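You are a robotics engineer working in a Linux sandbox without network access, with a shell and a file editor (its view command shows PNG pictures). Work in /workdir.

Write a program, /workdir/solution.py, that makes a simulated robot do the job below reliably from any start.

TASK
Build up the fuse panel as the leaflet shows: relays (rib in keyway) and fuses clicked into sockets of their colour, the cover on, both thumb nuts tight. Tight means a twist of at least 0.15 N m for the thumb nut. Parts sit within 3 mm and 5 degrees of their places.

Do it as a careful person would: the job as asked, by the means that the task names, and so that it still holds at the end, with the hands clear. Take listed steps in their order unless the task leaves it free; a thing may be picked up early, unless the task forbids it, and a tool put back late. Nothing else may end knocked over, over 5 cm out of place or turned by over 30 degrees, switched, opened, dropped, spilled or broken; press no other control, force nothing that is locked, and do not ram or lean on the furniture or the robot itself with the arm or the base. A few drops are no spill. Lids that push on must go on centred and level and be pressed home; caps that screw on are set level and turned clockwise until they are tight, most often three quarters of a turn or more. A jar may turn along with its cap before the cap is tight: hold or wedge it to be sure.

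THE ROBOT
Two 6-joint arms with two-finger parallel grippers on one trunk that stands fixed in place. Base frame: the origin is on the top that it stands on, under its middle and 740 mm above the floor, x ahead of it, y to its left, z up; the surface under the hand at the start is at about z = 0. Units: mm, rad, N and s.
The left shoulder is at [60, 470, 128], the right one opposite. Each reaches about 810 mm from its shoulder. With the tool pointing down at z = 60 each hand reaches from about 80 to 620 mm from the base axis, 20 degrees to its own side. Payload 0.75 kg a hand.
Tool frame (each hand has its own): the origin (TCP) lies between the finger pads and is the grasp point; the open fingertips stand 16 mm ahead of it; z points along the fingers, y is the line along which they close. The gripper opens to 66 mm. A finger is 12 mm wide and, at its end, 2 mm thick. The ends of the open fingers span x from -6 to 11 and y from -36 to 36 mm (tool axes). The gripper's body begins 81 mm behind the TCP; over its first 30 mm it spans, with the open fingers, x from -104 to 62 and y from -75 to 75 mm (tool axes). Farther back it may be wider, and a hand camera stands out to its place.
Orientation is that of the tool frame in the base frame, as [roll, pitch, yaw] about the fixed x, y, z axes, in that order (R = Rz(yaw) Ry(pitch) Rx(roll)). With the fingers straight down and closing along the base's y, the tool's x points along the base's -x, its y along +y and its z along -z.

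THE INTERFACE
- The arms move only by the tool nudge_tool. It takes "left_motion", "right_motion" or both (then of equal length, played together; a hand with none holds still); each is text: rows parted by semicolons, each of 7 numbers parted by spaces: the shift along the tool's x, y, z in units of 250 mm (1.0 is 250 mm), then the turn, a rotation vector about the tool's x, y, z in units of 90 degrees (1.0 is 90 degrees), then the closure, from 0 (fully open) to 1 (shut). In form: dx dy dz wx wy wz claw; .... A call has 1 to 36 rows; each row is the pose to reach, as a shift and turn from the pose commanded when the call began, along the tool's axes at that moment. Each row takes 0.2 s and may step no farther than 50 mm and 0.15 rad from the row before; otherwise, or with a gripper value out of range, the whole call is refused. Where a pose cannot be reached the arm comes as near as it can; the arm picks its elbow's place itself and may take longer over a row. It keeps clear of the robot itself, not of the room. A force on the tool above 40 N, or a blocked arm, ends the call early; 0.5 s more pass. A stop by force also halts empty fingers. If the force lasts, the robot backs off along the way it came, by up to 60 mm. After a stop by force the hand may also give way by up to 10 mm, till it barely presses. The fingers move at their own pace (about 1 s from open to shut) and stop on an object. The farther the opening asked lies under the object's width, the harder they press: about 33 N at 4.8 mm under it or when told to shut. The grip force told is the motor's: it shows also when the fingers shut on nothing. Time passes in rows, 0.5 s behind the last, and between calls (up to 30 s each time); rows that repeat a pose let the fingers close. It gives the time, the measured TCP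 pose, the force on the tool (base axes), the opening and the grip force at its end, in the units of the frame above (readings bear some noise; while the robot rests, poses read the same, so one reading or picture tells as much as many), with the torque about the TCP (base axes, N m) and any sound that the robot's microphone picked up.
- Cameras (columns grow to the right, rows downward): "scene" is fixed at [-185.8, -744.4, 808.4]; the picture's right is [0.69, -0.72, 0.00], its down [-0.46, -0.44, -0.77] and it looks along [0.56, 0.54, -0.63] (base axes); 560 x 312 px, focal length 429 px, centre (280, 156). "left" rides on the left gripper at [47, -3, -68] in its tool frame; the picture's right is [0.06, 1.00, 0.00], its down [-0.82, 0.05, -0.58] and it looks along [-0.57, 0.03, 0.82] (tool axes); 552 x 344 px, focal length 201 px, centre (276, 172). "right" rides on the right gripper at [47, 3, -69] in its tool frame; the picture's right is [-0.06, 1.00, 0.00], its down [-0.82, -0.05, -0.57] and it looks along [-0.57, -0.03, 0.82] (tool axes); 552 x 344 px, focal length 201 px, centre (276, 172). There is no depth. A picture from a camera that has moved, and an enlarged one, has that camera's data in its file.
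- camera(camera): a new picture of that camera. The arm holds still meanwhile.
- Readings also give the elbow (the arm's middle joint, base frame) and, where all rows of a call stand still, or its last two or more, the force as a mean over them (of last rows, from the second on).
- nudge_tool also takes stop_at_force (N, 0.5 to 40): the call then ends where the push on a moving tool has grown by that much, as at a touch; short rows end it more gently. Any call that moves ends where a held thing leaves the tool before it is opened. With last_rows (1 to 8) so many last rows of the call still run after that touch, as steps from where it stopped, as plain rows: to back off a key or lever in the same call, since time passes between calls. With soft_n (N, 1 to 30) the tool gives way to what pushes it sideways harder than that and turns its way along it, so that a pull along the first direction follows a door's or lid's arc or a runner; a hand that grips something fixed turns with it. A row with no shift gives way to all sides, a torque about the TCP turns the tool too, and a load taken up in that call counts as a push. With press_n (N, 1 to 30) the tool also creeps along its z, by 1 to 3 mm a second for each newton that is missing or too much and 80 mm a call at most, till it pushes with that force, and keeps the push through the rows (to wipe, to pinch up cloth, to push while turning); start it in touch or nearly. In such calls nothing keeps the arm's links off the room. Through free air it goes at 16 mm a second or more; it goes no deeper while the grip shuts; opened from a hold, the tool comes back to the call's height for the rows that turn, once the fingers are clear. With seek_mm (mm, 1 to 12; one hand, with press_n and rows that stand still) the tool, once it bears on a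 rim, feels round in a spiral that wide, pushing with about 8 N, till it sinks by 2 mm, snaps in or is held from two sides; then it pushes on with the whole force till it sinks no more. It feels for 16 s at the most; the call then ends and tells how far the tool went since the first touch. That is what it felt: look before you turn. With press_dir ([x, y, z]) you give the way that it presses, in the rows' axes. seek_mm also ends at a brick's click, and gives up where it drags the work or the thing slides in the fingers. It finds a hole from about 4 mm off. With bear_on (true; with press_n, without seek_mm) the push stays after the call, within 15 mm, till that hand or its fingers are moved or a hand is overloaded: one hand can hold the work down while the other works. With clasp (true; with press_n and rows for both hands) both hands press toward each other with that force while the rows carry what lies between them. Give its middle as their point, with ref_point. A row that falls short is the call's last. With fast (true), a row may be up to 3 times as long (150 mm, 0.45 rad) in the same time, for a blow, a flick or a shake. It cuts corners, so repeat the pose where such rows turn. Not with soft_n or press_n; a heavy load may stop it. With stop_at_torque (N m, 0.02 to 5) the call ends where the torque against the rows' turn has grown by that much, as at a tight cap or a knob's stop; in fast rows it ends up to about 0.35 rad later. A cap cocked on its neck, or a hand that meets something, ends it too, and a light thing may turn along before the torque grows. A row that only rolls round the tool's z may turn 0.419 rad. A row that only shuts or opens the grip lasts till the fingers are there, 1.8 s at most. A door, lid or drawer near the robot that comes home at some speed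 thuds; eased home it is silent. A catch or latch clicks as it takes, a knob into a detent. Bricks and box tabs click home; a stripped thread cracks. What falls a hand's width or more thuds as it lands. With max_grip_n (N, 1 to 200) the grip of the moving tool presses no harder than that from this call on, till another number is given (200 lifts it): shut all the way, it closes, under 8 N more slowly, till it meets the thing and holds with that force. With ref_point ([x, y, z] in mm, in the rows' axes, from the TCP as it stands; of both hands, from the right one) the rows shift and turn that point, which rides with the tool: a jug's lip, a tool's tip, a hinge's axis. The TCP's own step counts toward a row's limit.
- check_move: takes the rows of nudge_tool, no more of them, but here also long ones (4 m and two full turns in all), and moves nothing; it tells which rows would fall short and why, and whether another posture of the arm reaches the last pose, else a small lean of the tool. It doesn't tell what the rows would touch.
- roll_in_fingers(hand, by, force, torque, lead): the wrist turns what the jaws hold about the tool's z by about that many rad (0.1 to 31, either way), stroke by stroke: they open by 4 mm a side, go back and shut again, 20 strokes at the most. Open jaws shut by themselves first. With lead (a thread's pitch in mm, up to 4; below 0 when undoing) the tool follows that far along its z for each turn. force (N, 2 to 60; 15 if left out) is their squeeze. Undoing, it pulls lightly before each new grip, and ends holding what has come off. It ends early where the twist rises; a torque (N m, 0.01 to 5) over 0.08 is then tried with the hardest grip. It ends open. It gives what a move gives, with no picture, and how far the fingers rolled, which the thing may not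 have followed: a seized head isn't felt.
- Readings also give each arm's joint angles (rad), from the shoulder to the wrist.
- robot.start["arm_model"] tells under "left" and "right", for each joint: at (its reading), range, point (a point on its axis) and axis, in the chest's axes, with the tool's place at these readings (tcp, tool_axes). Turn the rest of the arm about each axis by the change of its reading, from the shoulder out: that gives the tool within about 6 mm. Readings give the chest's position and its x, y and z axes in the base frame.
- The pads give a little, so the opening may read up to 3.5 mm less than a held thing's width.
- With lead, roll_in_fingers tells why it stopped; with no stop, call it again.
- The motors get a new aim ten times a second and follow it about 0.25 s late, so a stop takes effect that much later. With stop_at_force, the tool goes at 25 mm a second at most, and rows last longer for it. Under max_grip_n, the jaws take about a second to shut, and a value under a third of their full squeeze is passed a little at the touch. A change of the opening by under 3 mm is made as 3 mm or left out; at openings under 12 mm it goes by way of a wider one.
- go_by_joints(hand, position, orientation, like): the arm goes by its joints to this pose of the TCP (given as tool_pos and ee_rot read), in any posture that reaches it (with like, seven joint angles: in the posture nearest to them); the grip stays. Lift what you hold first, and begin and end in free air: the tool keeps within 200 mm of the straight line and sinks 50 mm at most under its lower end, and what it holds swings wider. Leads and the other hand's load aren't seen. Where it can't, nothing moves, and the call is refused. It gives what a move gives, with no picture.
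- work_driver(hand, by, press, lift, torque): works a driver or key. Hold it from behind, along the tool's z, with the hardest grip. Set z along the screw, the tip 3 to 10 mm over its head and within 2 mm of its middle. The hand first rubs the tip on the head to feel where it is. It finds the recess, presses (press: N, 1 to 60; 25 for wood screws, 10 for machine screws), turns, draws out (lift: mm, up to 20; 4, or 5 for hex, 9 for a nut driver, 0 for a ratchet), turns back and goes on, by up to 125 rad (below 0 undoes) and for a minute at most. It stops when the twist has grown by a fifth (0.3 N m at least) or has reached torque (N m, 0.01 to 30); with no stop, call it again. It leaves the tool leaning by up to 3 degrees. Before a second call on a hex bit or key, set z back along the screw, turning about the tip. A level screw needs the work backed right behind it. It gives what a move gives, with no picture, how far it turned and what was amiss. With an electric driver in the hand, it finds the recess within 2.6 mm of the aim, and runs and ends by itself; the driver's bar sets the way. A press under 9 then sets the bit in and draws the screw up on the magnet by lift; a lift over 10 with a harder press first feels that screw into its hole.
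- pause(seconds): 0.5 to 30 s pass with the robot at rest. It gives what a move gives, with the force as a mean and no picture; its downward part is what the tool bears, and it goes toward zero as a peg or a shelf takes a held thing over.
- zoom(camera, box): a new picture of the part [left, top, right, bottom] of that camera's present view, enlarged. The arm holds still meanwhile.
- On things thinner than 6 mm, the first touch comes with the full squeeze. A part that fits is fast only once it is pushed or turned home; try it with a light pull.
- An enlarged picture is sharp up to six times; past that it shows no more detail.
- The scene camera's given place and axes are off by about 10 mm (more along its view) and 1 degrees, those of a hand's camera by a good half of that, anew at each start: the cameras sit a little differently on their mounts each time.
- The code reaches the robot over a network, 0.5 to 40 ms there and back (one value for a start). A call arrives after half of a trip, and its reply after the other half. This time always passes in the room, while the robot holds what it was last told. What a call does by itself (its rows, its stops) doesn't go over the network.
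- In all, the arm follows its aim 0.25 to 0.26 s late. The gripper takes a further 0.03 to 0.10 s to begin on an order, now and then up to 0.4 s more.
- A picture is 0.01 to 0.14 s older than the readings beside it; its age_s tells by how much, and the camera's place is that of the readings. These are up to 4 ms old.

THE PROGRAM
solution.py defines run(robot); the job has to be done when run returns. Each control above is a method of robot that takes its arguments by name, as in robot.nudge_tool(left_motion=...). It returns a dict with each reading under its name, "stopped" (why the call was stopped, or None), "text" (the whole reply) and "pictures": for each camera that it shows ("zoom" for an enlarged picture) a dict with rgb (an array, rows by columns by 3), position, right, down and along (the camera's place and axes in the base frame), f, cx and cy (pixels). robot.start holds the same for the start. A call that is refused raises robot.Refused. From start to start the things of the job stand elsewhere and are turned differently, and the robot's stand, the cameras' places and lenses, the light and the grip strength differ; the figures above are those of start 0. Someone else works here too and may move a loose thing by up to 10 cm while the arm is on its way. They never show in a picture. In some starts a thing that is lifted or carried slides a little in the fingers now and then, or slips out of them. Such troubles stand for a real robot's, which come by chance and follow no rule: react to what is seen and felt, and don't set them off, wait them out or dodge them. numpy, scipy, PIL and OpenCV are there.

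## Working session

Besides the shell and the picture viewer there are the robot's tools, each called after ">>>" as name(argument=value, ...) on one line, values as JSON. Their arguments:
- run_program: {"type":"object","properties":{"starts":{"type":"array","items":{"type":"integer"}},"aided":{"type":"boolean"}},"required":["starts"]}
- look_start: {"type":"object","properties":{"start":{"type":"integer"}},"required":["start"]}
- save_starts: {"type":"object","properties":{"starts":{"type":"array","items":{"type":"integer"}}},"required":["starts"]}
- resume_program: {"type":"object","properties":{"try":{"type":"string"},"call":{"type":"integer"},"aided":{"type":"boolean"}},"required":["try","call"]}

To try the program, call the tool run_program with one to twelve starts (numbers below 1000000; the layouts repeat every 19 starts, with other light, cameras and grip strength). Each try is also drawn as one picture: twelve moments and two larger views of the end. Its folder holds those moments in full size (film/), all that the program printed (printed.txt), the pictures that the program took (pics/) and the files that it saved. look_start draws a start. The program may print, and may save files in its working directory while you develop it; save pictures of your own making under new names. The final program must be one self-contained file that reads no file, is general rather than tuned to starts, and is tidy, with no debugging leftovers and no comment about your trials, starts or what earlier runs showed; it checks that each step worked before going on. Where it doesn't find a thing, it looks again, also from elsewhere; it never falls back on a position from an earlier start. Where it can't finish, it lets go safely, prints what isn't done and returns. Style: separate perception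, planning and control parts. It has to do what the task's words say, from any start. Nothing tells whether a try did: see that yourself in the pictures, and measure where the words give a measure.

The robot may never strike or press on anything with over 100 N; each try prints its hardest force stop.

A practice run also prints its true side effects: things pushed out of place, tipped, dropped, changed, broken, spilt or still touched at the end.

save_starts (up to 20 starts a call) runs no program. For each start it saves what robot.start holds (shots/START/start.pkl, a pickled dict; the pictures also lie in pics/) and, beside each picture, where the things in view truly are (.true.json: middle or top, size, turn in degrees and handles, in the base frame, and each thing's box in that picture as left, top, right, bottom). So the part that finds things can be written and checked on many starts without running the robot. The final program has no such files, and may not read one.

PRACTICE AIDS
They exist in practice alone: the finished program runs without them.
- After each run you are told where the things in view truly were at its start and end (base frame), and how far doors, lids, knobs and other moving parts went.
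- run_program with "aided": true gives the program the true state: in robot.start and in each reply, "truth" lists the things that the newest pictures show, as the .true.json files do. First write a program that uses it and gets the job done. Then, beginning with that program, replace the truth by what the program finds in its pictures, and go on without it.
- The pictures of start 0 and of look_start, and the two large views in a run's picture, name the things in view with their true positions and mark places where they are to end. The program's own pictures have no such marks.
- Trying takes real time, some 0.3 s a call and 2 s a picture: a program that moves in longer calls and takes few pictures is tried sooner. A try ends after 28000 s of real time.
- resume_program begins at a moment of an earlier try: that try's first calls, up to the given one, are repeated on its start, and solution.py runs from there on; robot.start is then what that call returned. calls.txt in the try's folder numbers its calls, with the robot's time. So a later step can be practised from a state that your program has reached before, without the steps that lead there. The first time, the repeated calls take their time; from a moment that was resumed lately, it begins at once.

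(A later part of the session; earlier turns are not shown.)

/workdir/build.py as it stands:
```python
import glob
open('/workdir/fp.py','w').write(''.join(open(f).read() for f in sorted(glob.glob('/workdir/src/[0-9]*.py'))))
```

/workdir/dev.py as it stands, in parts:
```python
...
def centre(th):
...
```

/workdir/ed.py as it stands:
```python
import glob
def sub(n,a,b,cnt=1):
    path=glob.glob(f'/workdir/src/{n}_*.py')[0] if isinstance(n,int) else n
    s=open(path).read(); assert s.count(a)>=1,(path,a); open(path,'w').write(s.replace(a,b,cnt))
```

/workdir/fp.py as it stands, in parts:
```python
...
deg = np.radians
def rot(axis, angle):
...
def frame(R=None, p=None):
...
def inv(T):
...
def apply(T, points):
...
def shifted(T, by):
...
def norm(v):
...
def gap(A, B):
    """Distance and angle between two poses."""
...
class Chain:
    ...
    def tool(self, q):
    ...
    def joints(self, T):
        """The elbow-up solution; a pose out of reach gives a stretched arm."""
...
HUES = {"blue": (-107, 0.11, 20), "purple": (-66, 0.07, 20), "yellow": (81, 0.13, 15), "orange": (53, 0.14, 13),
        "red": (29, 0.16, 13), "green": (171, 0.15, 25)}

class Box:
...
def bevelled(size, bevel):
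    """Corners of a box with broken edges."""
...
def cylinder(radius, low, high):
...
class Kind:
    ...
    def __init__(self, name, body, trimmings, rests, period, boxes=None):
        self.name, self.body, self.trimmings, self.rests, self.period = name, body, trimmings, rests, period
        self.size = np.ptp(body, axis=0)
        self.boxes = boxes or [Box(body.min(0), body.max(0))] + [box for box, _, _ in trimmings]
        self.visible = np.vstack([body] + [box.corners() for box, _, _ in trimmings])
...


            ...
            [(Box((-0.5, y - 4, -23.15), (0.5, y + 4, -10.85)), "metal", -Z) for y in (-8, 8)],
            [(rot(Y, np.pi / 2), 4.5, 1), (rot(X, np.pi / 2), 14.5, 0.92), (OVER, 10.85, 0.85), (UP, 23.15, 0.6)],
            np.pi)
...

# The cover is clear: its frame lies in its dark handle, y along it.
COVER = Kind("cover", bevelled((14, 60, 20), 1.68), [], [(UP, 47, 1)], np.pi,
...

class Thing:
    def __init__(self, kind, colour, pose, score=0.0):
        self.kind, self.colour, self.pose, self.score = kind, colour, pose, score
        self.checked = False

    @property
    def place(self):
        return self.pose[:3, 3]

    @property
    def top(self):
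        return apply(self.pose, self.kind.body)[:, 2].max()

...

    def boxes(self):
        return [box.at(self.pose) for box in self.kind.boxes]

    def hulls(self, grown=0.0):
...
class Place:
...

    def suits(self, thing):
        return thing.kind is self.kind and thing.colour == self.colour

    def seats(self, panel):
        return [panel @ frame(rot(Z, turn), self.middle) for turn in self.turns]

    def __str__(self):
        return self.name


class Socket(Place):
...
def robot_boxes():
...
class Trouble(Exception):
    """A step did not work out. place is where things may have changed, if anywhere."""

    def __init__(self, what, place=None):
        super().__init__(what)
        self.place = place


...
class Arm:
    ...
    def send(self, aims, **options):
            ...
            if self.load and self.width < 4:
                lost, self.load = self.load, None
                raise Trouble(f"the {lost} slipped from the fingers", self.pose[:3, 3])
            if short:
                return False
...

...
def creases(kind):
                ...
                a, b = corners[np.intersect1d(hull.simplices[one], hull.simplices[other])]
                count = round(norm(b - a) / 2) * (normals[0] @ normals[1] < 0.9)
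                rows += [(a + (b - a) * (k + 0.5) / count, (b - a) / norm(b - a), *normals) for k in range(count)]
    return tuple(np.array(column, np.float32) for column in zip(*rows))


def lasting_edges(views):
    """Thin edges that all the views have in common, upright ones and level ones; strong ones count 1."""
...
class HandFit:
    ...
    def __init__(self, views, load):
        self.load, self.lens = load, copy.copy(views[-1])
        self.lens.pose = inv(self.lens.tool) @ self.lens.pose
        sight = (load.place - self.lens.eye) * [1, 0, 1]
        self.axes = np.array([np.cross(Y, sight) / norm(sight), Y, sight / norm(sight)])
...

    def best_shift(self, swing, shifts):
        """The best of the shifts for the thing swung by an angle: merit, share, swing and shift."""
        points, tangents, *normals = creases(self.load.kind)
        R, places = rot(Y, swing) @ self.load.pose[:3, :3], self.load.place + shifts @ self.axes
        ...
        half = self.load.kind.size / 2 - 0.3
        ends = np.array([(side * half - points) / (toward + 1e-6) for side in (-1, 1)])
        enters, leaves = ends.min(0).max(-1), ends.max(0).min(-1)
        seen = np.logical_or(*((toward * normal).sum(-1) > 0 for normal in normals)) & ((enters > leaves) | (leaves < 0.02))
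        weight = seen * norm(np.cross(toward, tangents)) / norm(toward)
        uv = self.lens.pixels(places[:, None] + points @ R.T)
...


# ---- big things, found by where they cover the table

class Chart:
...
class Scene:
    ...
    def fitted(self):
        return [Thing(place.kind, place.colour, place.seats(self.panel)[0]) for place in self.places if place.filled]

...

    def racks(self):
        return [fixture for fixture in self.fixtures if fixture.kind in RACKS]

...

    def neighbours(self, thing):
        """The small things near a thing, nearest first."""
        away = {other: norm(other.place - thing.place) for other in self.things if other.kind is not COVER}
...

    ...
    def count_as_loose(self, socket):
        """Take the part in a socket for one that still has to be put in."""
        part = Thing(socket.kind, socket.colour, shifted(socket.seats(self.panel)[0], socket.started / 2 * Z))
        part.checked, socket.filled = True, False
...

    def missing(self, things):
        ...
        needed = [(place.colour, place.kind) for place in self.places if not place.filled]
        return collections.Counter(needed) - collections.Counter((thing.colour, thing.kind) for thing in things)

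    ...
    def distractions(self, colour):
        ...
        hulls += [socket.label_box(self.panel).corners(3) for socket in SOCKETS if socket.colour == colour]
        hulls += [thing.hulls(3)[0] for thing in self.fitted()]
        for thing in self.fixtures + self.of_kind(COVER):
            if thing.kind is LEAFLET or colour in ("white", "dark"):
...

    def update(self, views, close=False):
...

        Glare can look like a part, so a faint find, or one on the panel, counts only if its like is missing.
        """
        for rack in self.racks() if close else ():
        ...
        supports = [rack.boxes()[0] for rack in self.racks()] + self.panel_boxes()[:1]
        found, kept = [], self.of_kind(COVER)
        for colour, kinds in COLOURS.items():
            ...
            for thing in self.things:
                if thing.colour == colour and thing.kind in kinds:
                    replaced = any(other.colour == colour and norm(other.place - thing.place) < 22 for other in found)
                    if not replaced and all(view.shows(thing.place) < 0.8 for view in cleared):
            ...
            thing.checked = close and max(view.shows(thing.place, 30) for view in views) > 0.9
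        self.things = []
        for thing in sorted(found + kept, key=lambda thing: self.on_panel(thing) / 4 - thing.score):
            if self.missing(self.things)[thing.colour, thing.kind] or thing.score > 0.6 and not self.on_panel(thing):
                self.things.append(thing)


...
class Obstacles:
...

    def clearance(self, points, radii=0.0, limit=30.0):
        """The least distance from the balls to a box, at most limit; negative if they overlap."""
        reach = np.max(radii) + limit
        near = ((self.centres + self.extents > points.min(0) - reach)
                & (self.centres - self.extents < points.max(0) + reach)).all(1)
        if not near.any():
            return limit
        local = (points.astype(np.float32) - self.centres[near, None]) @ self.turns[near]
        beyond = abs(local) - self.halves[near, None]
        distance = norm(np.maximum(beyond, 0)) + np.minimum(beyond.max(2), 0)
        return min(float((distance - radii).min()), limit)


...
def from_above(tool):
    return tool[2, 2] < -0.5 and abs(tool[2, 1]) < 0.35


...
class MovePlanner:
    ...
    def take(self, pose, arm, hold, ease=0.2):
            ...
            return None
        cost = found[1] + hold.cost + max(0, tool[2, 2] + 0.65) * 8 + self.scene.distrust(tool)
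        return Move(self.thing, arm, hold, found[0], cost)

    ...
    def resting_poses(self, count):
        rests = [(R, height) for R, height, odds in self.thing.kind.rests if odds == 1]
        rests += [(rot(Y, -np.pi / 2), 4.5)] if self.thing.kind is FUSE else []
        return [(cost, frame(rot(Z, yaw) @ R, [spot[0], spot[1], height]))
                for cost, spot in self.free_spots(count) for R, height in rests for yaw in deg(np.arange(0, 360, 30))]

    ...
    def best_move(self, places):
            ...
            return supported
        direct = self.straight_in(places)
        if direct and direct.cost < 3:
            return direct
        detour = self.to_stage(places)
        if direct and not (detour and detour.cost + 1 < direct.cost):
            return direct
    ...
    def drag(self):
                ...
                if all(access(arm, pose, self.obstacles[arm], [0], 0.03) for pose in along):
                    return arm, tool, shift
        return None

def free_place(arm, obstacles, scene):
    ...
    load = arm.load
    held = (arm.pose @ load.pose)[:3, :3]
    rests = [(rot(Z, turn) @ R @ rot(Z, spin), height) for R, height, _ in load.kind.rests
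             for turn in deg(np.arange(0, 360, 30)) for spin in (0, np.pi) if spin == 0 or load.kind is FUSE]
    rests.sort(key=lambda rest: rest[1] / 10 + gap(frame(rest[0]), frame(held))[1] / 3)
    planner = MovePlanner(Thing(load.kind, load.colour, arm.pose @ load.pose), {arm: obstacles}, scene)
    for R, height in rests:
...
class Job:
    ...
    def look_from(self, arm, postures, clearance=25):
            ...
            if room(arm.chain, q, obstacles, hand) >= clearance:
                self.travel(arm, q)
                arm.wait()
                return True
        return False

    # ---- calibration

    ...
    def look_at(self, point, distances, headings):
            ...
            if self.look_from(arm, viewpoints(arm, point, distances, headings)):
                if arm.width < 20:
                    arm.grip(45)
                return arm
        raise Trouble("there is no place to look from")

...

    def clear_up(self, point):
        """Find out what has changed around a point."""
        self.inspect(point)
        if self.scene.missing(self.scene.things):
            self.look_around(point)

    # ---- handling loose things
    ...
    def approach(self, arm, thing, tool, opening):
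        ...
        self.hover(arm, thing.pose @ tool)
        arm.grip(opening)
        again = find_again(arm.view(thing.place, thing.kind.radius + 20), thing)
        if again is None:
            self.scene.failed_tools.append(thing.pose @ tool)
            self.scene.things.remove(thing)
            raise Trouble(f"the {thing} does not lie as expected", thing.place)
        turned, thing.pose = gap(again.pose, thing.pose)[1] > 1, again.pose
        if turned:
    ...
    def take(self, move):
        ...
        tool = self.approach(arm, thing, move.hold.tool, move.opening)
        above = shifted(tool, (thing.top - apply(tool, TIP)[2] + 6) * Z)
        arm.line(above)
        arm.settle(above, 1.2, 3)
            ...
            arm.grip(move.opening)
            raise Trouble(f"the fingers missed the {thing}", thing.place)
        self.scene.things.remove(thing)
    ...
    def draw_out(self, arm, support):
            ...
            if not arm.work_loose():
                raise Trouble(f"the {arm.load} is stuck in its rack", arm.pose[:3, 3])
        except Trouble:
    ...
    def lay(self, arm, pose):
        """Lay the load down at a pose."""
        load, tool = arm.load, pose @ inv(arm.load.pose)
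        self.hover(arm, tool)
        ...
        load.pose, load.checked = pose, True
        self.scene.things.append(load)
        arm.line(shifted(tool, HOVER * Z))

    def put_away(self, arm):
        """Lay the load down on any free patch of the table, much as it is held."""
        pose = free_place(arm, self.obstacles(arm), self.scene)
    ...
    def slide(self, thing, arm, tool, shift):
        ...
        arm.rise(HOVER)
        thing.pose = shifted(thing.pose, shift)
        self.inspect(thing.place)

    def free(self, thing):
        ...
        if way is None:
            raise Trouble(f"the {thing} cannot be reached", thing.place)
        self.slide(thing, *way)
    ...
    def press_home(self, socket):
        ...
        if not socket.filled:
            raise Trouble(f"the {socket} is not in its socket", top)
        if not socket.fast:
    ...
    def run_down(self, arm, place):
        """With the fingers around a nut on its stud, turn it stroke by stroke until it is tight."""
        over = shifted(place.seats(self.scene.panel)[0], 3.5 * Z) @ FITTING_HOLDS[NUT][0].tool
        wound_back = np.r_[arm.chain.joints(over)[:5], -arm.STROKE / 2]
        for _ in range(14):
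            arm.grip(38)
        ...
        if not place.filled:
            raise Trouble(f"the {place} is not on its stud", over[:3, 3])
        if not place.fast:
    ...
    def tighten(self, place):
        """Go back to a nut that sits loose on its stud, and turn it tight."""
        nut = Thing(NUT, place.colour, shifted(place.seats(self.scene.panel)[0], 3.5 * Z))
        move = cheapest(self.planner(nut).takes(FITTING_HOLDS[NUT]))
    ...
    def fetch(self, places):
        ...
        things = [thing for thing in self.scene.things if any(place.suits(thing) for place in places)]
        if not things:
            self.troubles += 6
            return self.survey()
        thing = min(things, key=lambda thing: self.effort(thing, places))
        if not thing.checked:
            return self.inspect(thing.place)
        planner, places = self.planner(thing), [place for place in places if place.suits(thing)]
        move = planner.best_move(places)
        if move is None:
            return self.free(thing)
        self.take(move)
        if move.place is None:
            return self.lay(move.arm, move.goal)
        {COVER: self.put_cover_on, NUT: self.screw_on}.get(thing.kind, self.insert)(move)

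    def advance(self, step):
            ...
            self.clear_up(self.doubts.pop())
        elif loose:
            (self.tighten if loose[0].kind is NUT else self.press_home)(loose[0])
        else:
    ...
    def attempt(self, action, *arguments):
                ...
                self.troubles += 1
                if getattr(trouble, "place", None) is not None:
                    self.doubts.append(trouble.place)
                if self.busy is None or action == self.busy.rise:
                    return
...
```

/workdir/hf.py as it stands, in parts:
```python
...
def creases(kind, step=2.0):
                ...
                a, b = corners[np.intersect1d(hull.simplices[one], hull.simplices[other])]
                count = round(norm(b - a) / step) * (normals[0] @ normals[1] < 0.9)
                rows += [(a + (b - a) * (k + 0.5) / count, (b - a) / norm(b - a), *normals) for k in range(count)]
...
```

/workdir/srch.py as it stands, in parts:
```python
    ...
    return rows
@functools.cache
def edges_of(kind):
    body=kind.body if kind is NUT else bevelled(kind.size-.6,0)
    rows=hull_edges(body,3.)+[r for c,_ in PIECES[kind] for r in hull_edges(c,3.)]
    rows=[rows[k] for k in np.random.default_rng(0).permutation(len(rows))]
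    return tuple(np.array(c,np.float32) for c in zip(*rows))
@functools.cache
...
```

```bash
cd /workdir && PYTHONPATH=. python3 - <<'E'
from ed import sub
# ---- shapes
sub(2,'''        "red": (29, 0.16, 13), "green": (171, 0.15, 25)}''','''        "red": (29, 0.16, 13), "green": (171, 0.15, 25), "brass": (72, 0.09, 16)}''')
sub(2,'''# The cover is clear:''','''# What stands out from a body, in more detail: the corners of its blades, and the corners and colour of its rib or hub.
BLADES = {FUSE: [box.corners() for box, _, _ in FUSE.trimmings], NUT: [],
          RELAY: [Box((x - a, y - b, -23.5), (x + a, y + b, -12.5)).corners()
                  for x, y, a, b in ((0, 8.4, 3.15, 0.4), (0, -8.4, 3.15, 0.4), (-8.4, 0, 0.4, 3.15), (6, 0, 3.15, 0.4))]}
MARKS = {RELAY: (RELAY.trimmings[1][0].corners(), "dark"), NUT: (cylinder(6.5, -10, -6), "brass")}

# The cover is clear:''')
sub(2,'''class Thing:
    def __init__(self, kind, colour, pose, score=0.0):
        self.kind, self.colour, self.pose, self.score = kind, colour, pose, score
        self.checked = False
''','''class Thing:
    """A checked thing has been seen from close by. An odd one lies so that a single view does not tell its pose."""

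    def __init__(self, kind, colour, pose, score=0.0):
        self.kind, self.colour, self.pose, self.score = kind, colour, pose, score
        self.checked = self.odd = False

    @property
    def sort(self):
        return self.colour, self.kind
''')
sub(2,'''    def boxes(self):
        return [box.at(self.pose) for box in self.kind.boxes]
''','''    def lies_like(self, other):
        """Whether two sightings agree on the place and, as far as it matters, on the turn."""
        spins = np.arange(0, 2 * np.pi, self.kind.period)
        distance, angle = min(gap(self.pose @ frame(rot(Z, spin)), other.pose) for spin in spins)
        return distance < 5 and angle < deg(12)

    def boxes(self):
        return [box.at(self.pose) for box in self.kind.boxes]
''')
sub(2,'''        distance, angle = min(gap(self.pose @ frame(rot(Z, spin)), other.pose) for spin in spins)
        return distance < 5 and angle < deg(12)
''','''        return any(np.less(gap(self.pose @ frame(rot(Z, spin)), other.pose), (5, deg(12))).all() for spin in spins)
''')
sub(2,'''    def suits(self, thing):
        return thing.kind is self.kind and thing.colour == self.colour
''','''    def suits(self, thing):
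        return thing.sort == (self.colour, self.kind)
''')
# ---- perception: creases shared
sub(4,'''@functools.cache
def creases(kind):
    """Points along the edges of a body and its blades: place, direction, and the normals of the two faces."""
    rows = []
    for corners in [kind.body] + [box.corners() for box, _, _ in kind.trimmings if kind is FUSE]:
''','''def creases(solids, step):
    """Points along the edges of convex solids: place, direction, and the normals of the two faces."""
    rows = []
    for corners in solids:
''')
sub(4,'count = round(norm(b - a) / 2) * (normals','count = round(norm(b - a) / step) * (normals')
sub(4,'''    return tuple(np.array(column, np.float32) for column in zip(*rows))


def lasting_edges''','''    return [np.array(column, np.float32) for column in zip(*rows)]


def behind_box(half, points, toward):
    """Whether the lines of sight from points pass through a box around the origin."""
    ends = np.array([(side * half - points) / (toward + 1e-6) for side in (-1, 1)])
    enters, leaves = ends.min(0).max(-1), ends.max(0).min(-1)
    return (enters <= leaves) & (leaves >= 0.02)


def lasting_edges''')
sub(4,'''        self.load, self.lens = load, copy.copy(views[-1])
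''','''        self.load, self.lens = load, copy.copy(views[-1])
        self.creases = creases([load.kind.body] + (BLADES[FUSE] if load.kind is FUSE else []), 2)
''')
sub(4,'points, tangents, *normals = creases(self.load.kind)','points, tangents, *normals = self.creases')
sub(4,'''        ends = np.array([(side * half - points) / (toward + 1e-6) for side in (-1, 1)])
        enters, leaves = ends.min(0).max(-1), ends.max(0).min(-1)
        seen = np.logical_or(*((toward * normal).sum(-1) > 0 for normal in normals)) & ((enters > leaves) | (leaves < 0.02))
''','''        seen = np.logical_or(*((toward * normal).sum(-1) > 0 for normal in normals)) & ~behind_box(half, points, toward)
''')
sub(4,'''# ---- big things, found by where they cover the table
''','''# ---- a thing that may lie anyhow, in views from all round

def face_points(corners, count, chance):
    """Points spread over the faces of a convex solid, and their normals."""
    hull = ConvexHull(corners)
    triangles = corners[hull.simplices]
    areas = norm(np.cross(triangles[:, 1] - triangles[:, 0], triangles[:, 2] - triangles[:, 0]))
    chosen = chance.permutation(np.searchsorted(np.cumsum(areas) / areas.sum(), (np.arange(count) + 0.5) / count))
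    points = np.einsum("nk,nkj->nj", chance.dirichlet([2, 2, 2], count), triangles[chosen])
    return np.float32(points), np.float32(hull.equations[chosen, :3])


def directed_edges(view):
    """Thin edges as the cosine and the sine of twice their normal's angle; strong ones have length 1."""
    smooth = cv2.GaussianBlur(np.log(view.rgb + 12), (0, 0), 1.0)
    slope = ((cv2.Sobel(smooth, -1, 1, 0) + 1j * cv2.Sobel(smooth, -1, 0, 1)) ** 2).mean(-1) / 64
    strength = abs(slope)
    around = np.where(slope.real > 0, cv2.dilate(strength, np.ones((1, 3))), cv2.dilate(strength, np.ones((3, 1))))
    slope *= (strength >= around) * view.clear / (strength + 0.012 ** 2)
    return np.float32(np.dstack([slope.real, slope.imag]))


class Search:
    """A random search for the pose at which a thing best explains the edges and the colours in several views.

    height(points) tells how far points are from the nearest surface that the thing could lie on.
    """

    # Blur (mm), rounds, poses kept, their jitter (mm and degrees), and the thinning of the thing's points.
    ROUGH = ((2, 2, 500, 2.5, 7, 4), (1.5, 2, 100, 1.5, 5, 2), (1.2, 2, 12, 1, 3, 2))
    FINE = ((1.2, 2, 80, 1, 3, 1), (1, 3, 20, 0.7, 2, 1), (0.8, 4, 4, 0.35, 1, 1))
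    QUARTER_TURNS = np.array([frame(R) for R in Rotation.create_group("O").as_matrix()])

    def __init__(self, views, colour, kind, height):
        self.views, self.colour, self.kind, self.height = views, colour, kind, height
        self.chance = np.random.default_rng(0)
        marks = [MARKS[kind]] if kind in MARKS else []
        body = kind.body if kind is NUT else bevelled(kind.size - 0.6, 0)
        columns = creases([body] + BLADES[kind] + [corners for corners, _ in marks], 3)
        order = self.chance.permutation(len(columns[0]))
        self.creases, self.sharp = [column[order] for column in columns], [directed_edges(view) for view in views]
        self.faces = [(*face_points(kind.body, 60, self.chance), [patches(view.rgb, colour, 2) for view in views])]
        self.faces += [(*face_points(corners, 16, self.chance), [likeness(view.rgb, look) for view in views])
                       for corners, look in marks]
        self.clear = [np.pad(view.clear[1:-1, 1:-1], 1) for view in views]
        for _, _, images in self.faces:
            images[:] = [np.float32(np.dstack([image * clear, clear])) for image, clear in zip(images, self.clear)]

    def blur(self, by, point):
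        self.edges = []
        for view, sharp, clear in zip(self.views, self.sharp, self.clear):
            spread = by * view.f / view.depth(point)
            edges = cv2.GaussianBlur(sharp, (0, 0), spread) * 2.5 * spread
            self.edges.append(np.float32(np.dstack([edges * (clear / np.maximum(norm(edges), 1))[..., None], clear])))

    def in_sight(self, points, eyes, thinning):
        """Which points the body leaves in sight; a thinned search does not tell."""
        half = np.float32(self.kind.size / 2 - 0.8)
        return thinning > 1 or ~(behind_box(half, points, eyes[:, None] - points) & (abs(points) > half + 0.6).any(-1))

    def shares(self, poses, thinning=1):
        """For each pose: the shares of the thing's edges and of its body's colour that show, and what its mark adds."""
        points, tangents, *normals = (column[::thinning] for column in self.creases)
        sums = np.zeros((3, 3, len(poses)))  # for edges, body and mark: what fits, what is not hidden, and all
        for k, view in enumerate(self.views):
            placed = np.float32(inv(view.pose) @ poses)
            turns, origins = placed[:, :3, :3].transpose(0, 2, 1), placed[:, None, :3, 3]
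            eyes = -(origins @ placed[:, :3, :3])[:, 0]
            at, along = points @ turns + origins, tangents @ turns
            slopes = at[..., :2] / at[..., 2:]
            du, dv = np.moveaxis(along[..., :2] - slopes * along[..., 2:], -1, 0)
            length = np.hypot(du, dv) + 1e-3
            facing = np.logical_or(*(eyes @ normal.T > (points * normal).sum(1) for normal in normals))
            weight = length * (facing & self.in_sight(points, eyes, thinning))
            cosine, sine, clear = np.moveaxis(sample(self.edges[k], slopes * view.f + view.centre), -1, 0)
            fits = (cosine * (dv * dv - du * du) - sine * 2 * du * dv) / length ** 2
            sums[0] += [(weight * one).sum(1) for one in (fits, clear, 1)]
            for total, (spots, outward, images) in zip(sums[1:], self.faces):
                spots, outward = spots[::thinning], outward[::thinning]
                at = spots @ turns + origins
                weight = np.maximum(eyes @ outward.T - (spots * outward).sum(1), 0) / norm(eyes)[:, None]
                weight *= self.in_sight(spots, eyes, thinning) / (len(spots) * (1 if total is sums[1] else 1))
                fits, clear = np.moveaxis(sample(images[k], at[..., :2] / at[..., 2:] * view.f + view.centre), -1, 0)
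                total += [(weight * one).sum(1) for one in (fits, clear, 1)]
        counted = np.maximum(sums[:, 1], 0.6 * sums[:, 2] + 1e-6)
        return sums[0, 0] / counted[0], sums[1, 0] / counted[1], (sums[2, 0] - sums[2, 1] / 2) / counted[1]

    def merit(self, poses, thinning):
        edges, body, mark = self.shares(poses, thinning)
        sunk = np.maximum(self.kind.size.min() / 2 - self.height(poses[:, :3, 3]), 0)
        return edges + 0.8 * (np.minimum(body, 0.75) + mark) - 0.02 * sunk

    def select(self, families, keep, thinning):
        """The best pose of each of the best families."""
        poses = families.reshape(-1, 4, 4)
        merits = np.concatenate([self.merit(part, thinning) for part in np.array_split(poses, len(poses) // 4000 + 1)])
        merits = merits.reshape(families.shape[:2])
        best = np.argsort(-merits.max(1))[:keep]
        return families[best, merits.argmax(1)[best]]

    def improve(self, poses, stages):
        for blur, rounds, keep, shift, turn, thinning in stages:
            self.blur(blur, poses[0, :3, 3])
            for _ in range(rounds):
                families = np.repeat(poses[:, None], 16, 1)
                others = families[:, 1:]
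                others[..., :3, 3] += self.chance.normal(0, shift, (len(poses), 15, 3))
                turns = Rotation.from_rotvec(self.chance.normal(0, deg(turn), (len(poses) * 15, 3))).as_matrix()
                others[..., :3, :3] = turns.reshape(-1, 15, 3, 3) @ others[..., :3, :3]
                poses = self.select(families, keep, thinning)
        return poses

    def near(self, point):
        """The thing, if it lies within a hand's width of the vertical through a point; else None."""
        places = self.chance.uniform([-75, -75, 2], [75, 75, 95], (1000, 100, 3)) + [*point[:2], 0]
        coloured, clear = sum(sample(image, view.pixels(places)) for view, image in zip(self.views, self.faces[0][2])).T
        places = places[((coloured > 0.65 * clear) & (clear > len(self.views) / 2)).T]
        if len(places):
            places = places[np.digitize(self.height(places), [self.kind.size.min() / 2 - 6, 24]) == 1]
        if len(places) < 10:
            return None
        poses = np.tile(np.eye(4), (np.clip(len(places) * 25, 5000, 120000), 1, 1))
        poses[:, :3, 3] = self.chance.choice(places, len(poses))
        poses[:, :3, :3] = Rotation.random(len(poses), self.chance).as_matrix()
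        self.blur(2, point)
        poses = self.improve(self.select(poses[:, None], 1500, 4), self.ROUGH)
        pose = self.improve((poses[:, None] @ self.QUARTER_TURNS).reshape(-1, 4, 4), self.FINE)[0]
        edges, body, _ = np.ravel(self.shares(pose[None]))
        if self.kind is NUT:
            pose = pose @ frame(rot(Z, np.arctan2(-pose[2, 0], pose[2, 1])))  # its x is made level
        enough = edges > (0.5 if self.kind is NUT else 0.38) and body > 0.55
        return Thing(self.kind, self.colour, pose, edges) if enough else None


# ---- big things, found by where they cover the table
''')
sub(4,'''                weight *= self.in_sight(spots, eyes, thinning) / (len(spots) * (1 if total is sums[1] else 1))
''','''                weight *= self.in_sight(spots, eyes, thinning)
''')
sub(6,'''    def clearance(self, points, radii=0.0, limit=30.0):
        """The least distance from the balls to a box, at most limit; negative if they overlap."""
        reach = np.max(radii) + limit
        near = ((self.centres + self.extents > points.min(0) - reach)
                & (self.centres - self.extents < points.max(0) + reach)).all(1)
        if not near.any():
            return limit
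        local = (points.astype(np.float32) - self.centres[near, None]) @ self.turns[near]
        beyond = abs(local) - self.halves[near, None]
        distance = norm(np.maximum(beyond, 0)) + np.minimum(beyond.max(2), 0)
        return min(float((distance - radii).min()), limit)
''','''    def distances(self, points, reach):
        """How far each point is from the nearest box, as far as that is less than reach; negative within a box."""
        near = ((self.centres + self.extents > points.min(0) - reach)
                & (self.centres - self.extents < points.max(0) + reach)).all(1)
        if not near.any():
            return np.full(len(points), reach)
        local = (points.astype(np.float32) - self.centres[near, None]) @ self.turns[near]
        beyond = abs(local) - self.halves[near, None]
        return (norm(np.maximum(beyond, 0)) + np.minimum(beyond.max(2), 0)).min(0)

    def clearance(self, points, radii=0.0, limit=30.0):
        """The least distance from the balls to a box, at most limit; negative if they overlap."""
        return min(float((self.distances(points, np.max(radii) + limit + 1) - radii).min()), limit)
''')
E
python3 build.py && cat > t45.py <<'E'
from h import *
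def look_for(sc,views,point,colour,kind):
    hulls=[b.corners(4) for b in robot_boxes()+[WIRES.at(sc.panel)]]+[s.label_box(sc.panel).corners(1) for s in SOCKETS if s.colour==colour]
    hulls+=[t.hulls(1)[0] for t in sc.fitted()+sc.things if t.colour==colour]+[t.hulls(6)[0] for t in sc.fixtures if t.kind is LEAFLET]
    views=[v.without(hulls) for v in views]
    ob=Obstacles(sc.boxes()); S=Search(views,colour,kind,lambda p:np.minimum(ob.distances(p,30),p[:,2]))
    return S,S.near(point)
for f in sorted(glob.glob('runs/049_start*/odd*.pkl'))[int(sys.argv[1])::2]:
    views,sc,point,(colour,kind,p),truth=unkeep(f); t=time.time()
    S,th=look_for(sc,views,point,colour,kind)
    if th is None: print(f[14:],colour,kind.name,'none',p.round()); continue
    d=np.ravel(S.shares(th.pose[None]))
    tc=min((np.array(t['centre']) for t in truth if colour in t['name'] or kind is NUT and 'nut' in t['name']),key=lambda c:norm(c-centre(th)),default=p)
    print(f[14:],colour,kind.name,d,th.place.round(),'up',th.pose[2,:3],'err',(centre(th)-tc).round(),f'{time.time()-t:.1f}s')
E
export OMP_NUM_THREADS=1 OPENBLAS_NUM_THREADS=1; (python3 t45.py 0 > tmp/a0.txt 2>&1 &  python3 t45.py 1 > tmp/a1.txt 2>&1; wait); sort tmp/a0.txt tmp/a1.txt
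```

```text
200/odd0516.pkl white relay [0.45 0.87 0.06] [203. 166.  34.] up [ 0.01  1.   -0.01] err [ 3.  1. -0.] 6.7s
200/odd0558.pkl white relay [0.53 0.82 0.09] [244. 289.  34.] up [1.   0.01 0.01] err [ 3.  0. -0.] 6.0s
200/odd0601.pkl orange fuse [0.71 0.96 0.  ] [  76. -126.    4.] up [1.   0.03 0.01] err [ 3.  1. -1.] 2.5s
200/odd0645.pkl blue relay [ 0.54  0.94 -0.  ] [150.  58.  17.] up [-0.97 -0.22  0.03] err [ 3.  1. -1.] 4.4s
200/odd0686.pkl yellow fuse [0.64 0.9  0.  ] [ 272. -157.   44.] up [-1.   -0.03  0.02] err [ 4.  1. -0.] 2.4s
200/odd0732.pkl green fuse [0.6  0.92 0.  ] [ 232. -141.   43.] up [ 0.98 -0.14 -0.12] err [ 52. -27.   5.] 2.3s
200/odd0772.pkl dark thumb nut [ 0.67  0.89 -0.13] [ 181. -190.   46.] up [-0.    0.96  0.28] err [-28. -76. -55.] 4.2s
200/odd0816.pkl blue relay [ 0.5   0.92 -0.  ] [177.  77.  17.] up [-1.   -0.02  0.01] err [ 3.  0. -0.] 5.1s
200/odd0857.pkl yellow fuse [0.69 1.   0.  ] [245. -63.  42.] up [-0.97  0.25 -0.01] err [3. 0. 0.] 2.7s
200/odd0894.pkl orange fuse [0.64 0.96 0.  ] [ 258. -135.   47.] up [-0.98  0.21 -0.03] err [ 3.  1. -0.] 2.5s
200/odd0937.pkl dark thumb nut [0.55 0.72 0.11] [ 199. -108.   42.] up [ 0.    0.31 -0.95] err [-39.  -1. -50.] 4.2s
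201/odd0494.pkl white relay [0.57 0.73 0.12] [340. 284.  18.] up [ 0.88 -0.02 -0.47] err [ 0.  3. -1.] 6.4s
201/odd0539.pkl white relay [0.58 0.75 0.11] [340. 284.  17.] up [ 0.88 -0.01 -0.48] err [ 0.  3. -1.] 6.1s
201/odd0621.pkl dark thumb nut [0.64 0.73 0.08] [281. -90.  74.] up [ 0.    0.01 -1.  ] err [ 47.   2. -61.] 2.8s
201/odd0675.pkl green fuse [0.68 0.88 0.  ] [254. -18.  78.] up [ 0.87 -0.   -0.49] err [ 3.  3. -0.] 2.3s
201/odd0723.pkl yellow fuse [0.62 0.94 0.  ] [229. -93.  73.] up [ 1.   -0.   -0.01] err [ 4.  2. -1.] 2.3s
201/odd0764.pkl purple relay [0.6  0.94 0.06] [240.   7.  83.] up [-0.    1.    0.02] err [ 3.  3. -0.] 3.9s
202/odd0508.pkl white relay [0.5  0.85 0.13] [342. 187.  33.] up [ 1.   -0.03  0.02] err [-5. -3. -2.] 6.3s
202/odd0547.pkl white relay [0.43 0.89 0.04] [292. 318.  32.] up [-0.02  1.    0.02] err [-4. -3. -2.] 6.6s
202/odd0584.pkl yellow fuse [0.6  0.92 0.  ] [291.  64.  41.] up [ 0.97 -0.02 -0.23] err [-6. -3. -0.] 2.5s
202/odd0626.pkl blue relay [0.54 0.89 0.  ] [ 159. -135.   14.] up [-0.01  1.    0.  ] err [-7. -2. -0.] 3.9s
202/odd0672.pkl blue fuse [0.63 0.94 0.  ] [ 244. -109.   42.] up [ 0.96 -0.01 -0.27] err [-7. -2. -0.] 2.5s
202/odd0715.pkl green fuse [0.6  0.92 0.  ] [279.  -4.  41.] up [-0.99  0.17  0.01] err [-6. -2.  0.] 2.4s
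202/odd0755.pkl dark thumb nut [ 0.55  0.93 -0.08] [221. -34.  45.] up [0.   0.89 0.46] err [-40. -37. -58.] 4.2s
202/odd0794.pkl blue relay [0.57 0.95 0.07] [275. -83.  51.] up [ 0.97 -0.   -0.26] err [-6. -2. -0.] 4.4s
202/odd0844.pkl green fuse [0.64 0.92 0.  ] [ 215. -175.   39.] up [ 1.   -0.01  0.  ] err [-7. -3.  0.] 2.5s
202/odd0891.pkl dark thumb nut [ 0.63  0.99 -0.1 ] [311. -32.  45.] up [0.   0.97 0.24] err [-15.  30. -57.] 3.8s
203/odd0511.pkl white relay [0.59 0.75 0.1 ] [232. 104.  13.] up [ 1.   -0.01  0.05] err [ 1. -0. -1.] 6.2s
203/odd0552.pkl white relay [0.55 0.89 0.12] [278. 286.  24.] up [ 0.77 -0.5   0.39] err [-1.  0. -2.] 6.1s
203/odd0636.pkl dark thumb nut [0.64 0.65 0.15] [339.  55.  75.] up [ 0.    0.02 -1.  ] err [ 33.  34. -63.] 2.1s
203/odd0676.pkl dark thumb nut [0.64 0.65 0.14] [339.  56.  74.] up [ 0.    0.03 -1.  ] err [ 18.  30. -68.] 2.6s
203/odd0721.pkl blue fuse [0.68 0.99 0.  ] [210. -57.  73.] up [-1.   -0.01  0.01] err [ 1.  1. -1.] 2.3s
203/odd0766.pkl orange fuse [0.67 0.96 0.  ] [ 277. -139.   74.] up [ 1.   -0.   -0.01] err [0. 1. 0.] 2.4s
203/odd0811.pkl blue relay [0.64 0.92 0.08] [238. -87.  83.] up [ 0.01 -1.   -0.01] err [ 1.  1. -0.] 4.2s
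```

```bash
cd /workdir && PYTHONPATH=. python3 - <<'E'
from ed import sub
# ---- control
sub(3,'''    """A step did not work out. place is where things may have changed, if anywhere."""

    def __init__(self, what, place=None):
        super().__init__(what)
        self.place = place
''','''    """A step did not work out. doubt is the thing, if any, that has to be looked for around its place."""

    def __init__(self, what, doubt=None):
        super().__init__(what)
        self.doubt = doubt
''')
sub(3,'''                lost, self.load = self.load, None
                raise Trouble(f"the {lost} slipped from the fingers", self.pose[:3, 3])
''','''                lost, self.load = self.held, None
                raise Trouble(f"the {lost} slipped from the fingers", lost)
''')
sub(3,'''    @property
    def hand(self):
''','''    @property
    def held(self):
        """The load, with its pose in the base frame."""
        return Thing(self.load.kind, self.load.colour, self.pose @ self.load.pose)

    @property
    def hand(self):
''')
sub(7,'''    held = (arm.pose @ load.pose)[:3, :3]
''','''    held = arm.held.pose[:3, :3]
''')
sub(7,'MovePlanner(Thing(load.kind, load.colour, arm.pose @ load.pose), {arm: obstacles}, scene)','MovePlanner(arm.held, {arm: obstacles}, scene)')
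sub(2,'''    def seats(self, panel):
        return [panel @ frame(rot(Z, turn), self.middle) for turn in self.turns]
''','''    def seats(self, panel):
        return [panel @ frame(rot(Z, turn), self.middle) for turn in self.turns]

    def content(self, panel, above=0.0):
        """The thing that belongs here, at a height over its seat."""
        return Thing(self.kind, self.colour, shifted(self.seats(panel)[0], above * Z))
''')
# ---- scene
sub(5,'[Thing(place.kind, place.colour, place.seats(self.panel)[0]) for place in self.places if place.filled]','[place.content(self.panel) for place in self.places if place.filled]')
sub(5,'part = Thing(socket.kind, socket.colour, shifted(socket.seats(self.panel)[0], socket.started / 2 * Z))','part = socket.content(self.panel, socket.started / 2)')
sub(5,'collections.Counter((thing.colour, thing.kind) for thing in things)','collections.Counter(thing.sort for thing in things)')
sub(5,'''    def racks(self):
''','''    def odd_things(self):
        return [thing for thing in self.things if thing.odd]

    def racks(self):
''')
sub(5,'''    def neighbours(self, thing):
''','''    def credible(self, thing):
        """Whether a find is beyond doubt. Glare can look like a part, above all on the panel."""
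        return thing.score > 0.6 and not self.on_panel(thing)

    def hiding_places(self):
        """Points spread over the big things, on which a single view easily overlooks a small one."""
        boxes = self.panel_boxes()[:1] + [thing.boxes()[-1] for thing in self.racks() + self.of_kind(COVER)]
        return [apply(box.pose, side * box.half * (box.half == box.half.max()) / 2) for box in boxes for side in (-1, 1)]

    def neighbours(self, thing):
''')
sub(5,'''        hulls += [thing.hulls(3)[0] for thing in self.fitted()]
''','''        hulls += [thing.hulls(3)[0] for thing in self.fitted() + self.odd_things()]
''')
sub(5,'''        Glare can look like a part, so a faint find, or one on the panel, counts only if its like is missing.
''','''        A doubtful find counts only if its like is missing.
''')
sub(5,"found, kept = [], self.of_kind(COVER)","found, kept = [], self.of_kind(COVER)")
sub(5,'''                if thing.colour == colour and thing.kind in kinds:
''','''                if thing.colour == colour and thing.kind in kinds and not thing.odd:
''')
sub(5,'''        self.things = []
        for thing in sorted(found + kept, key=lambda thing: self.on_panel(thing) / 4 - thing.score):
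            if self.missing(self.things)[thing.colour, thing.kind] or thing.score > 0.6 and not self.on_panel(thing):
                self.things.append(thing)
''','''        self.things = self.odd_things()
        for thing in sorted(found + kept, key=lambda thing: self.on_panel(thing) / 4 - thing.score):
            if self.missing(self.things)[thing.sort] or self.credible(thing):
                self.things.append(thing)

    def examine(self, views, suspect):
        """Put right what is known of a thing, or of its like, by views of its surroundings from all round."""
        known, colour = suspect in self.things, suspect.colour
        self.things = [thing for thing in self.things if thing is not suspect]
        hulls = [box.corners(4) for box in robot_boxes() + [WIRES.at(self.panel)]]
        hulls += [socket.label_box(self.panel).corners(1) for socket in SOCKETS if socket.colour == colour]
        hulls += [thing.hulls(1)[0] for thing in self.fitted() + self.things if thing.colour == colour]
        hulls += [thing.hulls(6)[0] for thing in self.fixtures if thing.kind is LEAFLET]
        solids = Obstacles(self.boxes())
        found = Search([view.without(hulls) for view in views], colour, suspect.kind,
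                       lambda points: np.minimum(solids.distances(points, 30), points[:, 2])).near(suspect.place)
        same = known and found and norm(found.place - suspect.place) < 35
        if same and (found.lies_like(suspect) or self.rack_around(found) and self.rack_around(suspect)):
            found = None if self.credible(suspect) else found
        elif same:
            known = False
        if known and self.credible(suspect):
            self.things.append(suspect)
        if found and (same or self.missing(self.things)[found.sort]):
            found.checked = found.odd = True
            self.things.append(found)
''')
# ---- moves
sub(7,'''    return tool[2, 2] < -0.5 and abs(tool[2, 1]) < 0.35
''','''    return tool[2, 2] < -0.5 and abs(tool[2, 1]) < 0.6
''')
sub(7,'''        cost = found[1] + hold.cost + max(0, tool[2, 2] + 0.65) * 8 + self.scene.distrust(tool)
''','''        cost = found[1] + hold.cost + max(0, tool[2, 2] + 0.65) * 8 + 6 * tool[2, 1] ** 2 + self.scene.distrust(tool)
''')
sub(7,'''        rests = [(R, height) for R, height, odds in self.thing.kind.rests if odds == 1]
        rests += [(rot(Y, -np.pi / 2), 4.5)] if self.thing.kind is FUSE else []
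''','''        """Costs and poses for the thing on its usual side on free spots. An upturned nut has to go by way of its rim."""
        rests = [(R, height) for R, height, odds in self.thing.kind.rests if odds == 1]
        rests += [(rot(Y, -np.pi / 2), 4.5)] if self.thing.kind is FUSE else []
        if self.thing.kind is NUT and self.thing.pose[2, 2] < -0.3:
            rests = [(rot(axis, np.pi / 2), 12) for axis in (X, -X, Y, -Y)]
''')
sub(7,'''        direct = self.straight_in(places)
        if direct and direct.cost < 3:
            return direct
        detour = self.to_stage(places)
''','''        direct = self.straight_in(places)
        if direct and direct.cost < 3:
            return direct
        detour = self.to_stage(places) if places else None
''')
# ---- job
sub(8,'''                self.travel(arm, q)
                arm.wait()
                return True
''','''                self.travel(arm, q)
                if arm.width < 20:
                    arm.grip(45)
                arm.wait()
                return True
''')
sub(8,'''                if arm.width < 20:
                    arm.grip(45)
                return arm
''','''                return arm
''')
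sub(8,'''    def clear_up(self, point):
        """Find out what has changed around a point."""
        self.inspect(point)
        if self.scene.missing(self.scene.things):
            self.look_around(point)
''','''    def examine(self, suspect):
        """Look from all round for a thing that may lie anyhow near its supposed place."""
        point = np.r_[suspect.place[:2], 35.0]
        rounds = {arm: all_round(arm, point, self.obstacles(arm)) for arm in self.arms}
        arm = max(self.arms, key=lambda arm: len(rounds[arm]) - norm(arm.chain.shoulder - point) / 300 + (arm is self.busy))
        views = [arm.view(point, 85) for q in rounds[arm] if self.look_from(arm, [q])]
        if len(views) > 1:
            self.scene.examine(views, suspect)

    def search(self, colour, kind, points):
        """Examine one point after the other while a thing of a sort is missing."""
        for point in points:
            if kind is not COVER and self.scene.missing(self.scene.things)[colour, kind]:
                self.examine(Thing(kind, colour, frame(p=point)))

    def clear_up(self, doubt):
        """Find out what has become of a thing, and what else has changed around its place."""
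        scene = self.scene
        others = scene.things = [thing for thing in scene.things if thing is not doubt]
        self.inspect(doubt.place)
        if scene.missing(scene.things):
            self.look_around(doubt.place)
        for thing in list(scene.things):
            new = all(norm(thing.place - other.place) > 10 for other in others if other.sort == thing.sort)
            if new and thing.kind is not COVER and (thing.sort == doubt.sort or not scene.credible(thing)):
                self.examine(thing)
        away = lambda point: norm(point[:2] - doubt.place[:2])
        self.search(*doubt.sort, [doubt.place] + [point for point in sorted(scene.hiding_places(), key=away) if away(point) < 220])
''')
sub(8,'''        arm.grip(opening)
        again = find_again(arm.view(thing.place, thing.kind.radius + 20), thing)
        if again is None:
            self.scene.failed_tools.append(thing.pose @ tool)
            self.scene.things.remove(thing)
            raise Trouble(f"the {thing} does not lie as expected", thing.place)
''','''        arm.grip(opening)
        again = thing if thing.odd else find_again(arm.view(thing.place, thing.kind.radius + 20), thing)
        if again is None:
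            self.scene.failed_tools.append(thing.pose @ tool)
            raise Trouble(f"the {thing} does not lie as expected", thing)
''')
sub(8,'''        above = shifted(tool, (thing.top - apply(tool, TIP)[2] + 6) * Z)
''','''        along_pads = (Z - tool[2, 1] * tool[:3, 1]) / (1 - tool[2, 1] ** 2)
        above = shifted(tool, (thing.top - apply(tool, TIP)[2] + 6) * along_pads)
''')
sub(8,'raise Trouble(f"the fingers missed the {thing}", thing.place)','raise Trouble(f"the fingers missed the {thing}", thing)')
sub(8,'raise Trouble(f"the {arm.load} is stuck in its rack", arm.pose[:3, 3])','raise Trouble(f"the {arm.load} is stuck in its rack", arm.held)')
sub(8,'''        """Lay the load down at a pose."""
''','''        """Lay the load down at a pose. Unless that is on its usual side, it may topple or roll."""
''')
sub(8,'''        self.scene.things.append(load)
        arm.line(shifted(tool, HOVER * Z))
''','''        self.scene.things.append(load)
        if not load.lies_as_usual:
            self.doubts.append(load)
        arm.line(shifted(tool, HOVER * Z))
''')
sub(2,'''    def lies_like(self, other):
''','''    @property
    def lies_as_usual(self):
        return any(self.pose[2, :3] @ R[2] > 0.99 for R, _, odds in self.kind.rests if odds == 1)

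    def lies_like(self, other):
''')
sub(2,'''            [(rot(Y, np.pi / 2), 4.5, 1), (rot(X, np.pi / 2), 14.5, 0.92)''','''            [(rot(Y, np.pi / 2), 4.5, 1), (rot(X, np.pi / 2), 14.5, 0.92)''')
sub(2,'''        return any(self.pose[2, :3] @ R[2] > 0.99 for R, _, odds in self.kind.rests if odds == 1)
''','''        return any(self.pose[2, :3] @ R[2] > 0.99 for R, _ in self.kind.usual_rests)
''')
sub(2,'''        self.size = np.ptp(body, axis=0)
''','''        self.usual_rests = [(R @ rot(Z, spin), height) for R, height, odds in rests if odds == 1
                            for spin in (0, np.pi) if spin == 0 or name == "fuse"]
        self.size = np.ptp(body, axis=0)
''')
sub(7,'''        rests = [(R, height) for R, height, odds in self.thing.kind.rests if odds == 1]
        rests += [(rot(Y, -np.pi / 2), 4.5)] if self.thing.kind is FUSE else []
''','''        rests = self.thing.kind.usual_rests
''')
sub(8,'''        thing.pose = shifted(thing.pose, shift)
        self.inspect(thing.place)
''','''        thing.pose = shifted(thing.pose, shift)
        self.doubts.append(thing)
''')
sub(8,'raise Trouble(f"the {thing} cannot be reached", thing.place)','raise Trouble(f"the {thing} cannot be reached", thing)')
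sub(8,'raise Trouble(f"the {socket} is not in its socket", top)','raise Trouble(f"the {socket} is not in its socket", socket.content(scene.panel))')
sub(8,'''        over = shifted(place.seats(self.scene.panel)[0], 3.5 * Z) @ FITTING_HOLDS[NUT][0].tool
        wound_back = np.r_[arm.chain.joints(over)[:5], -arm.STROKE / 2]
''','''        nut = place.content(self.scene.panel, 3.5)
        wound_back = np.r_[arm.chain.joints(nut.pose @ FITTING_HOLDS[NUT][0].tool)[:5], -arm.STROKE / 2]
''')
sub(8,'raise Trouble(f"the {place} is not on its stud", over[:3, 3])','raise Trouble(f"the {place} is not on its stud", nut)')
sub(8,'nut = Thing(NUT, place.colour, shifted(place.seats(self.scene.panel)[0], 3.5 * Z))','nut = place.content(self.scene.panel, 3.5)')
sub(8,'''        if not things:
            self.troubles += 6
            return self.survey()
        thing = min(things, key=lambda thing: self.effort(thing, places))
        if not thing.checked:
            return self.inspect(thing.place)
        planner, places = self.planner(thing), [place for place in places if place.suits(thing)]
        move = planner.best_move(places)
        if move is None:
''','''        if not things:
            self.troubles += 6
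            self.survey()
            return self.search(places[0].colour, places[0].kind, self.scene.hiding_places())
        thing = min(things, key=lambda thing: self.effort(thing, places))
        if not thing.checked:
            return self.inspect(thing.place)
        self.bring(thing, [place for place in places if place.suits(thing)])

    def bring(self, thing, places):
        """Make one move of a thing toward one of the places or, with none given, onto its usual side in the open."""
        move = self.planner(thing).best_move(places)
        if move is None:
''')
sub(8,'''        elif loose:
''','''        elif self.scene.odd_things():
            self.bring(self.scene.odd_things()[0], [])
        elif loose:
''')
sub(8,'''                if getattr(trouble, "place", None) is not None:
                    self.doubts.append(trouble.place)
''','''                if getattr(trouble, "doubt", None):
                    self.doubts.append(trouble.doubt)
''')
E
python3 build.py && awk 'length>125{print FILENAME": "FNR": "length}' fp.py; python3 -c "import fp"; grep -n "Trouble(" fp.py | grep -v "class\|def"
```

```text
fp.py: 2418: 131
479:            raise Trouble(f"the robot refused a call ({refusal})") from None
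527:                raise Trouble(f"the {lost} slipped from the fingers", lost)
2226:    raise Trouble(f"there is no place for the {load}")
2333:        raise Trouble("the panel was not found")
2346:                raise Trouble(f"the {arm.side} camera could not be calibrated")
2369:        raise Trouble("there is no place to look from")
2432:            raise Trouble(f"the {thing} does not lie as expected", thing)
2435:            raise Trouble(f"the rib of the {thing} is on another side")
2451:            raise Trouble(f"the fingers missed the {thing}", thing)
2468:                raise Trouble(f"the {arm.load} is stuck in its rack", arm.held)
2526:            raise Trouble(f"the {thing} cannot be reached", thing)
2541:            raise Trouble(f"the {load} does not show in the fingers")
2546:            raise Trouble(f"the rib of the {load} is on another side")
2561:        raise Trouble(f"the {arm.load} does not go into its place")
2578:            raise Trouble(f"the {socket} has to be put in again")
2588:            raise Trouble(f"the {socket} is not in its socket", socket.content(scene.panel))
2591:            raise Trouble(f"the {socket} did not click")
2626:            raise Trouble(f"the {place} is not on its stud", nut)
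2628:            raise Trouble(f"the {place} is not tight yet")
2635:            raise Trouble(f"the {place} cannot be reached")
```

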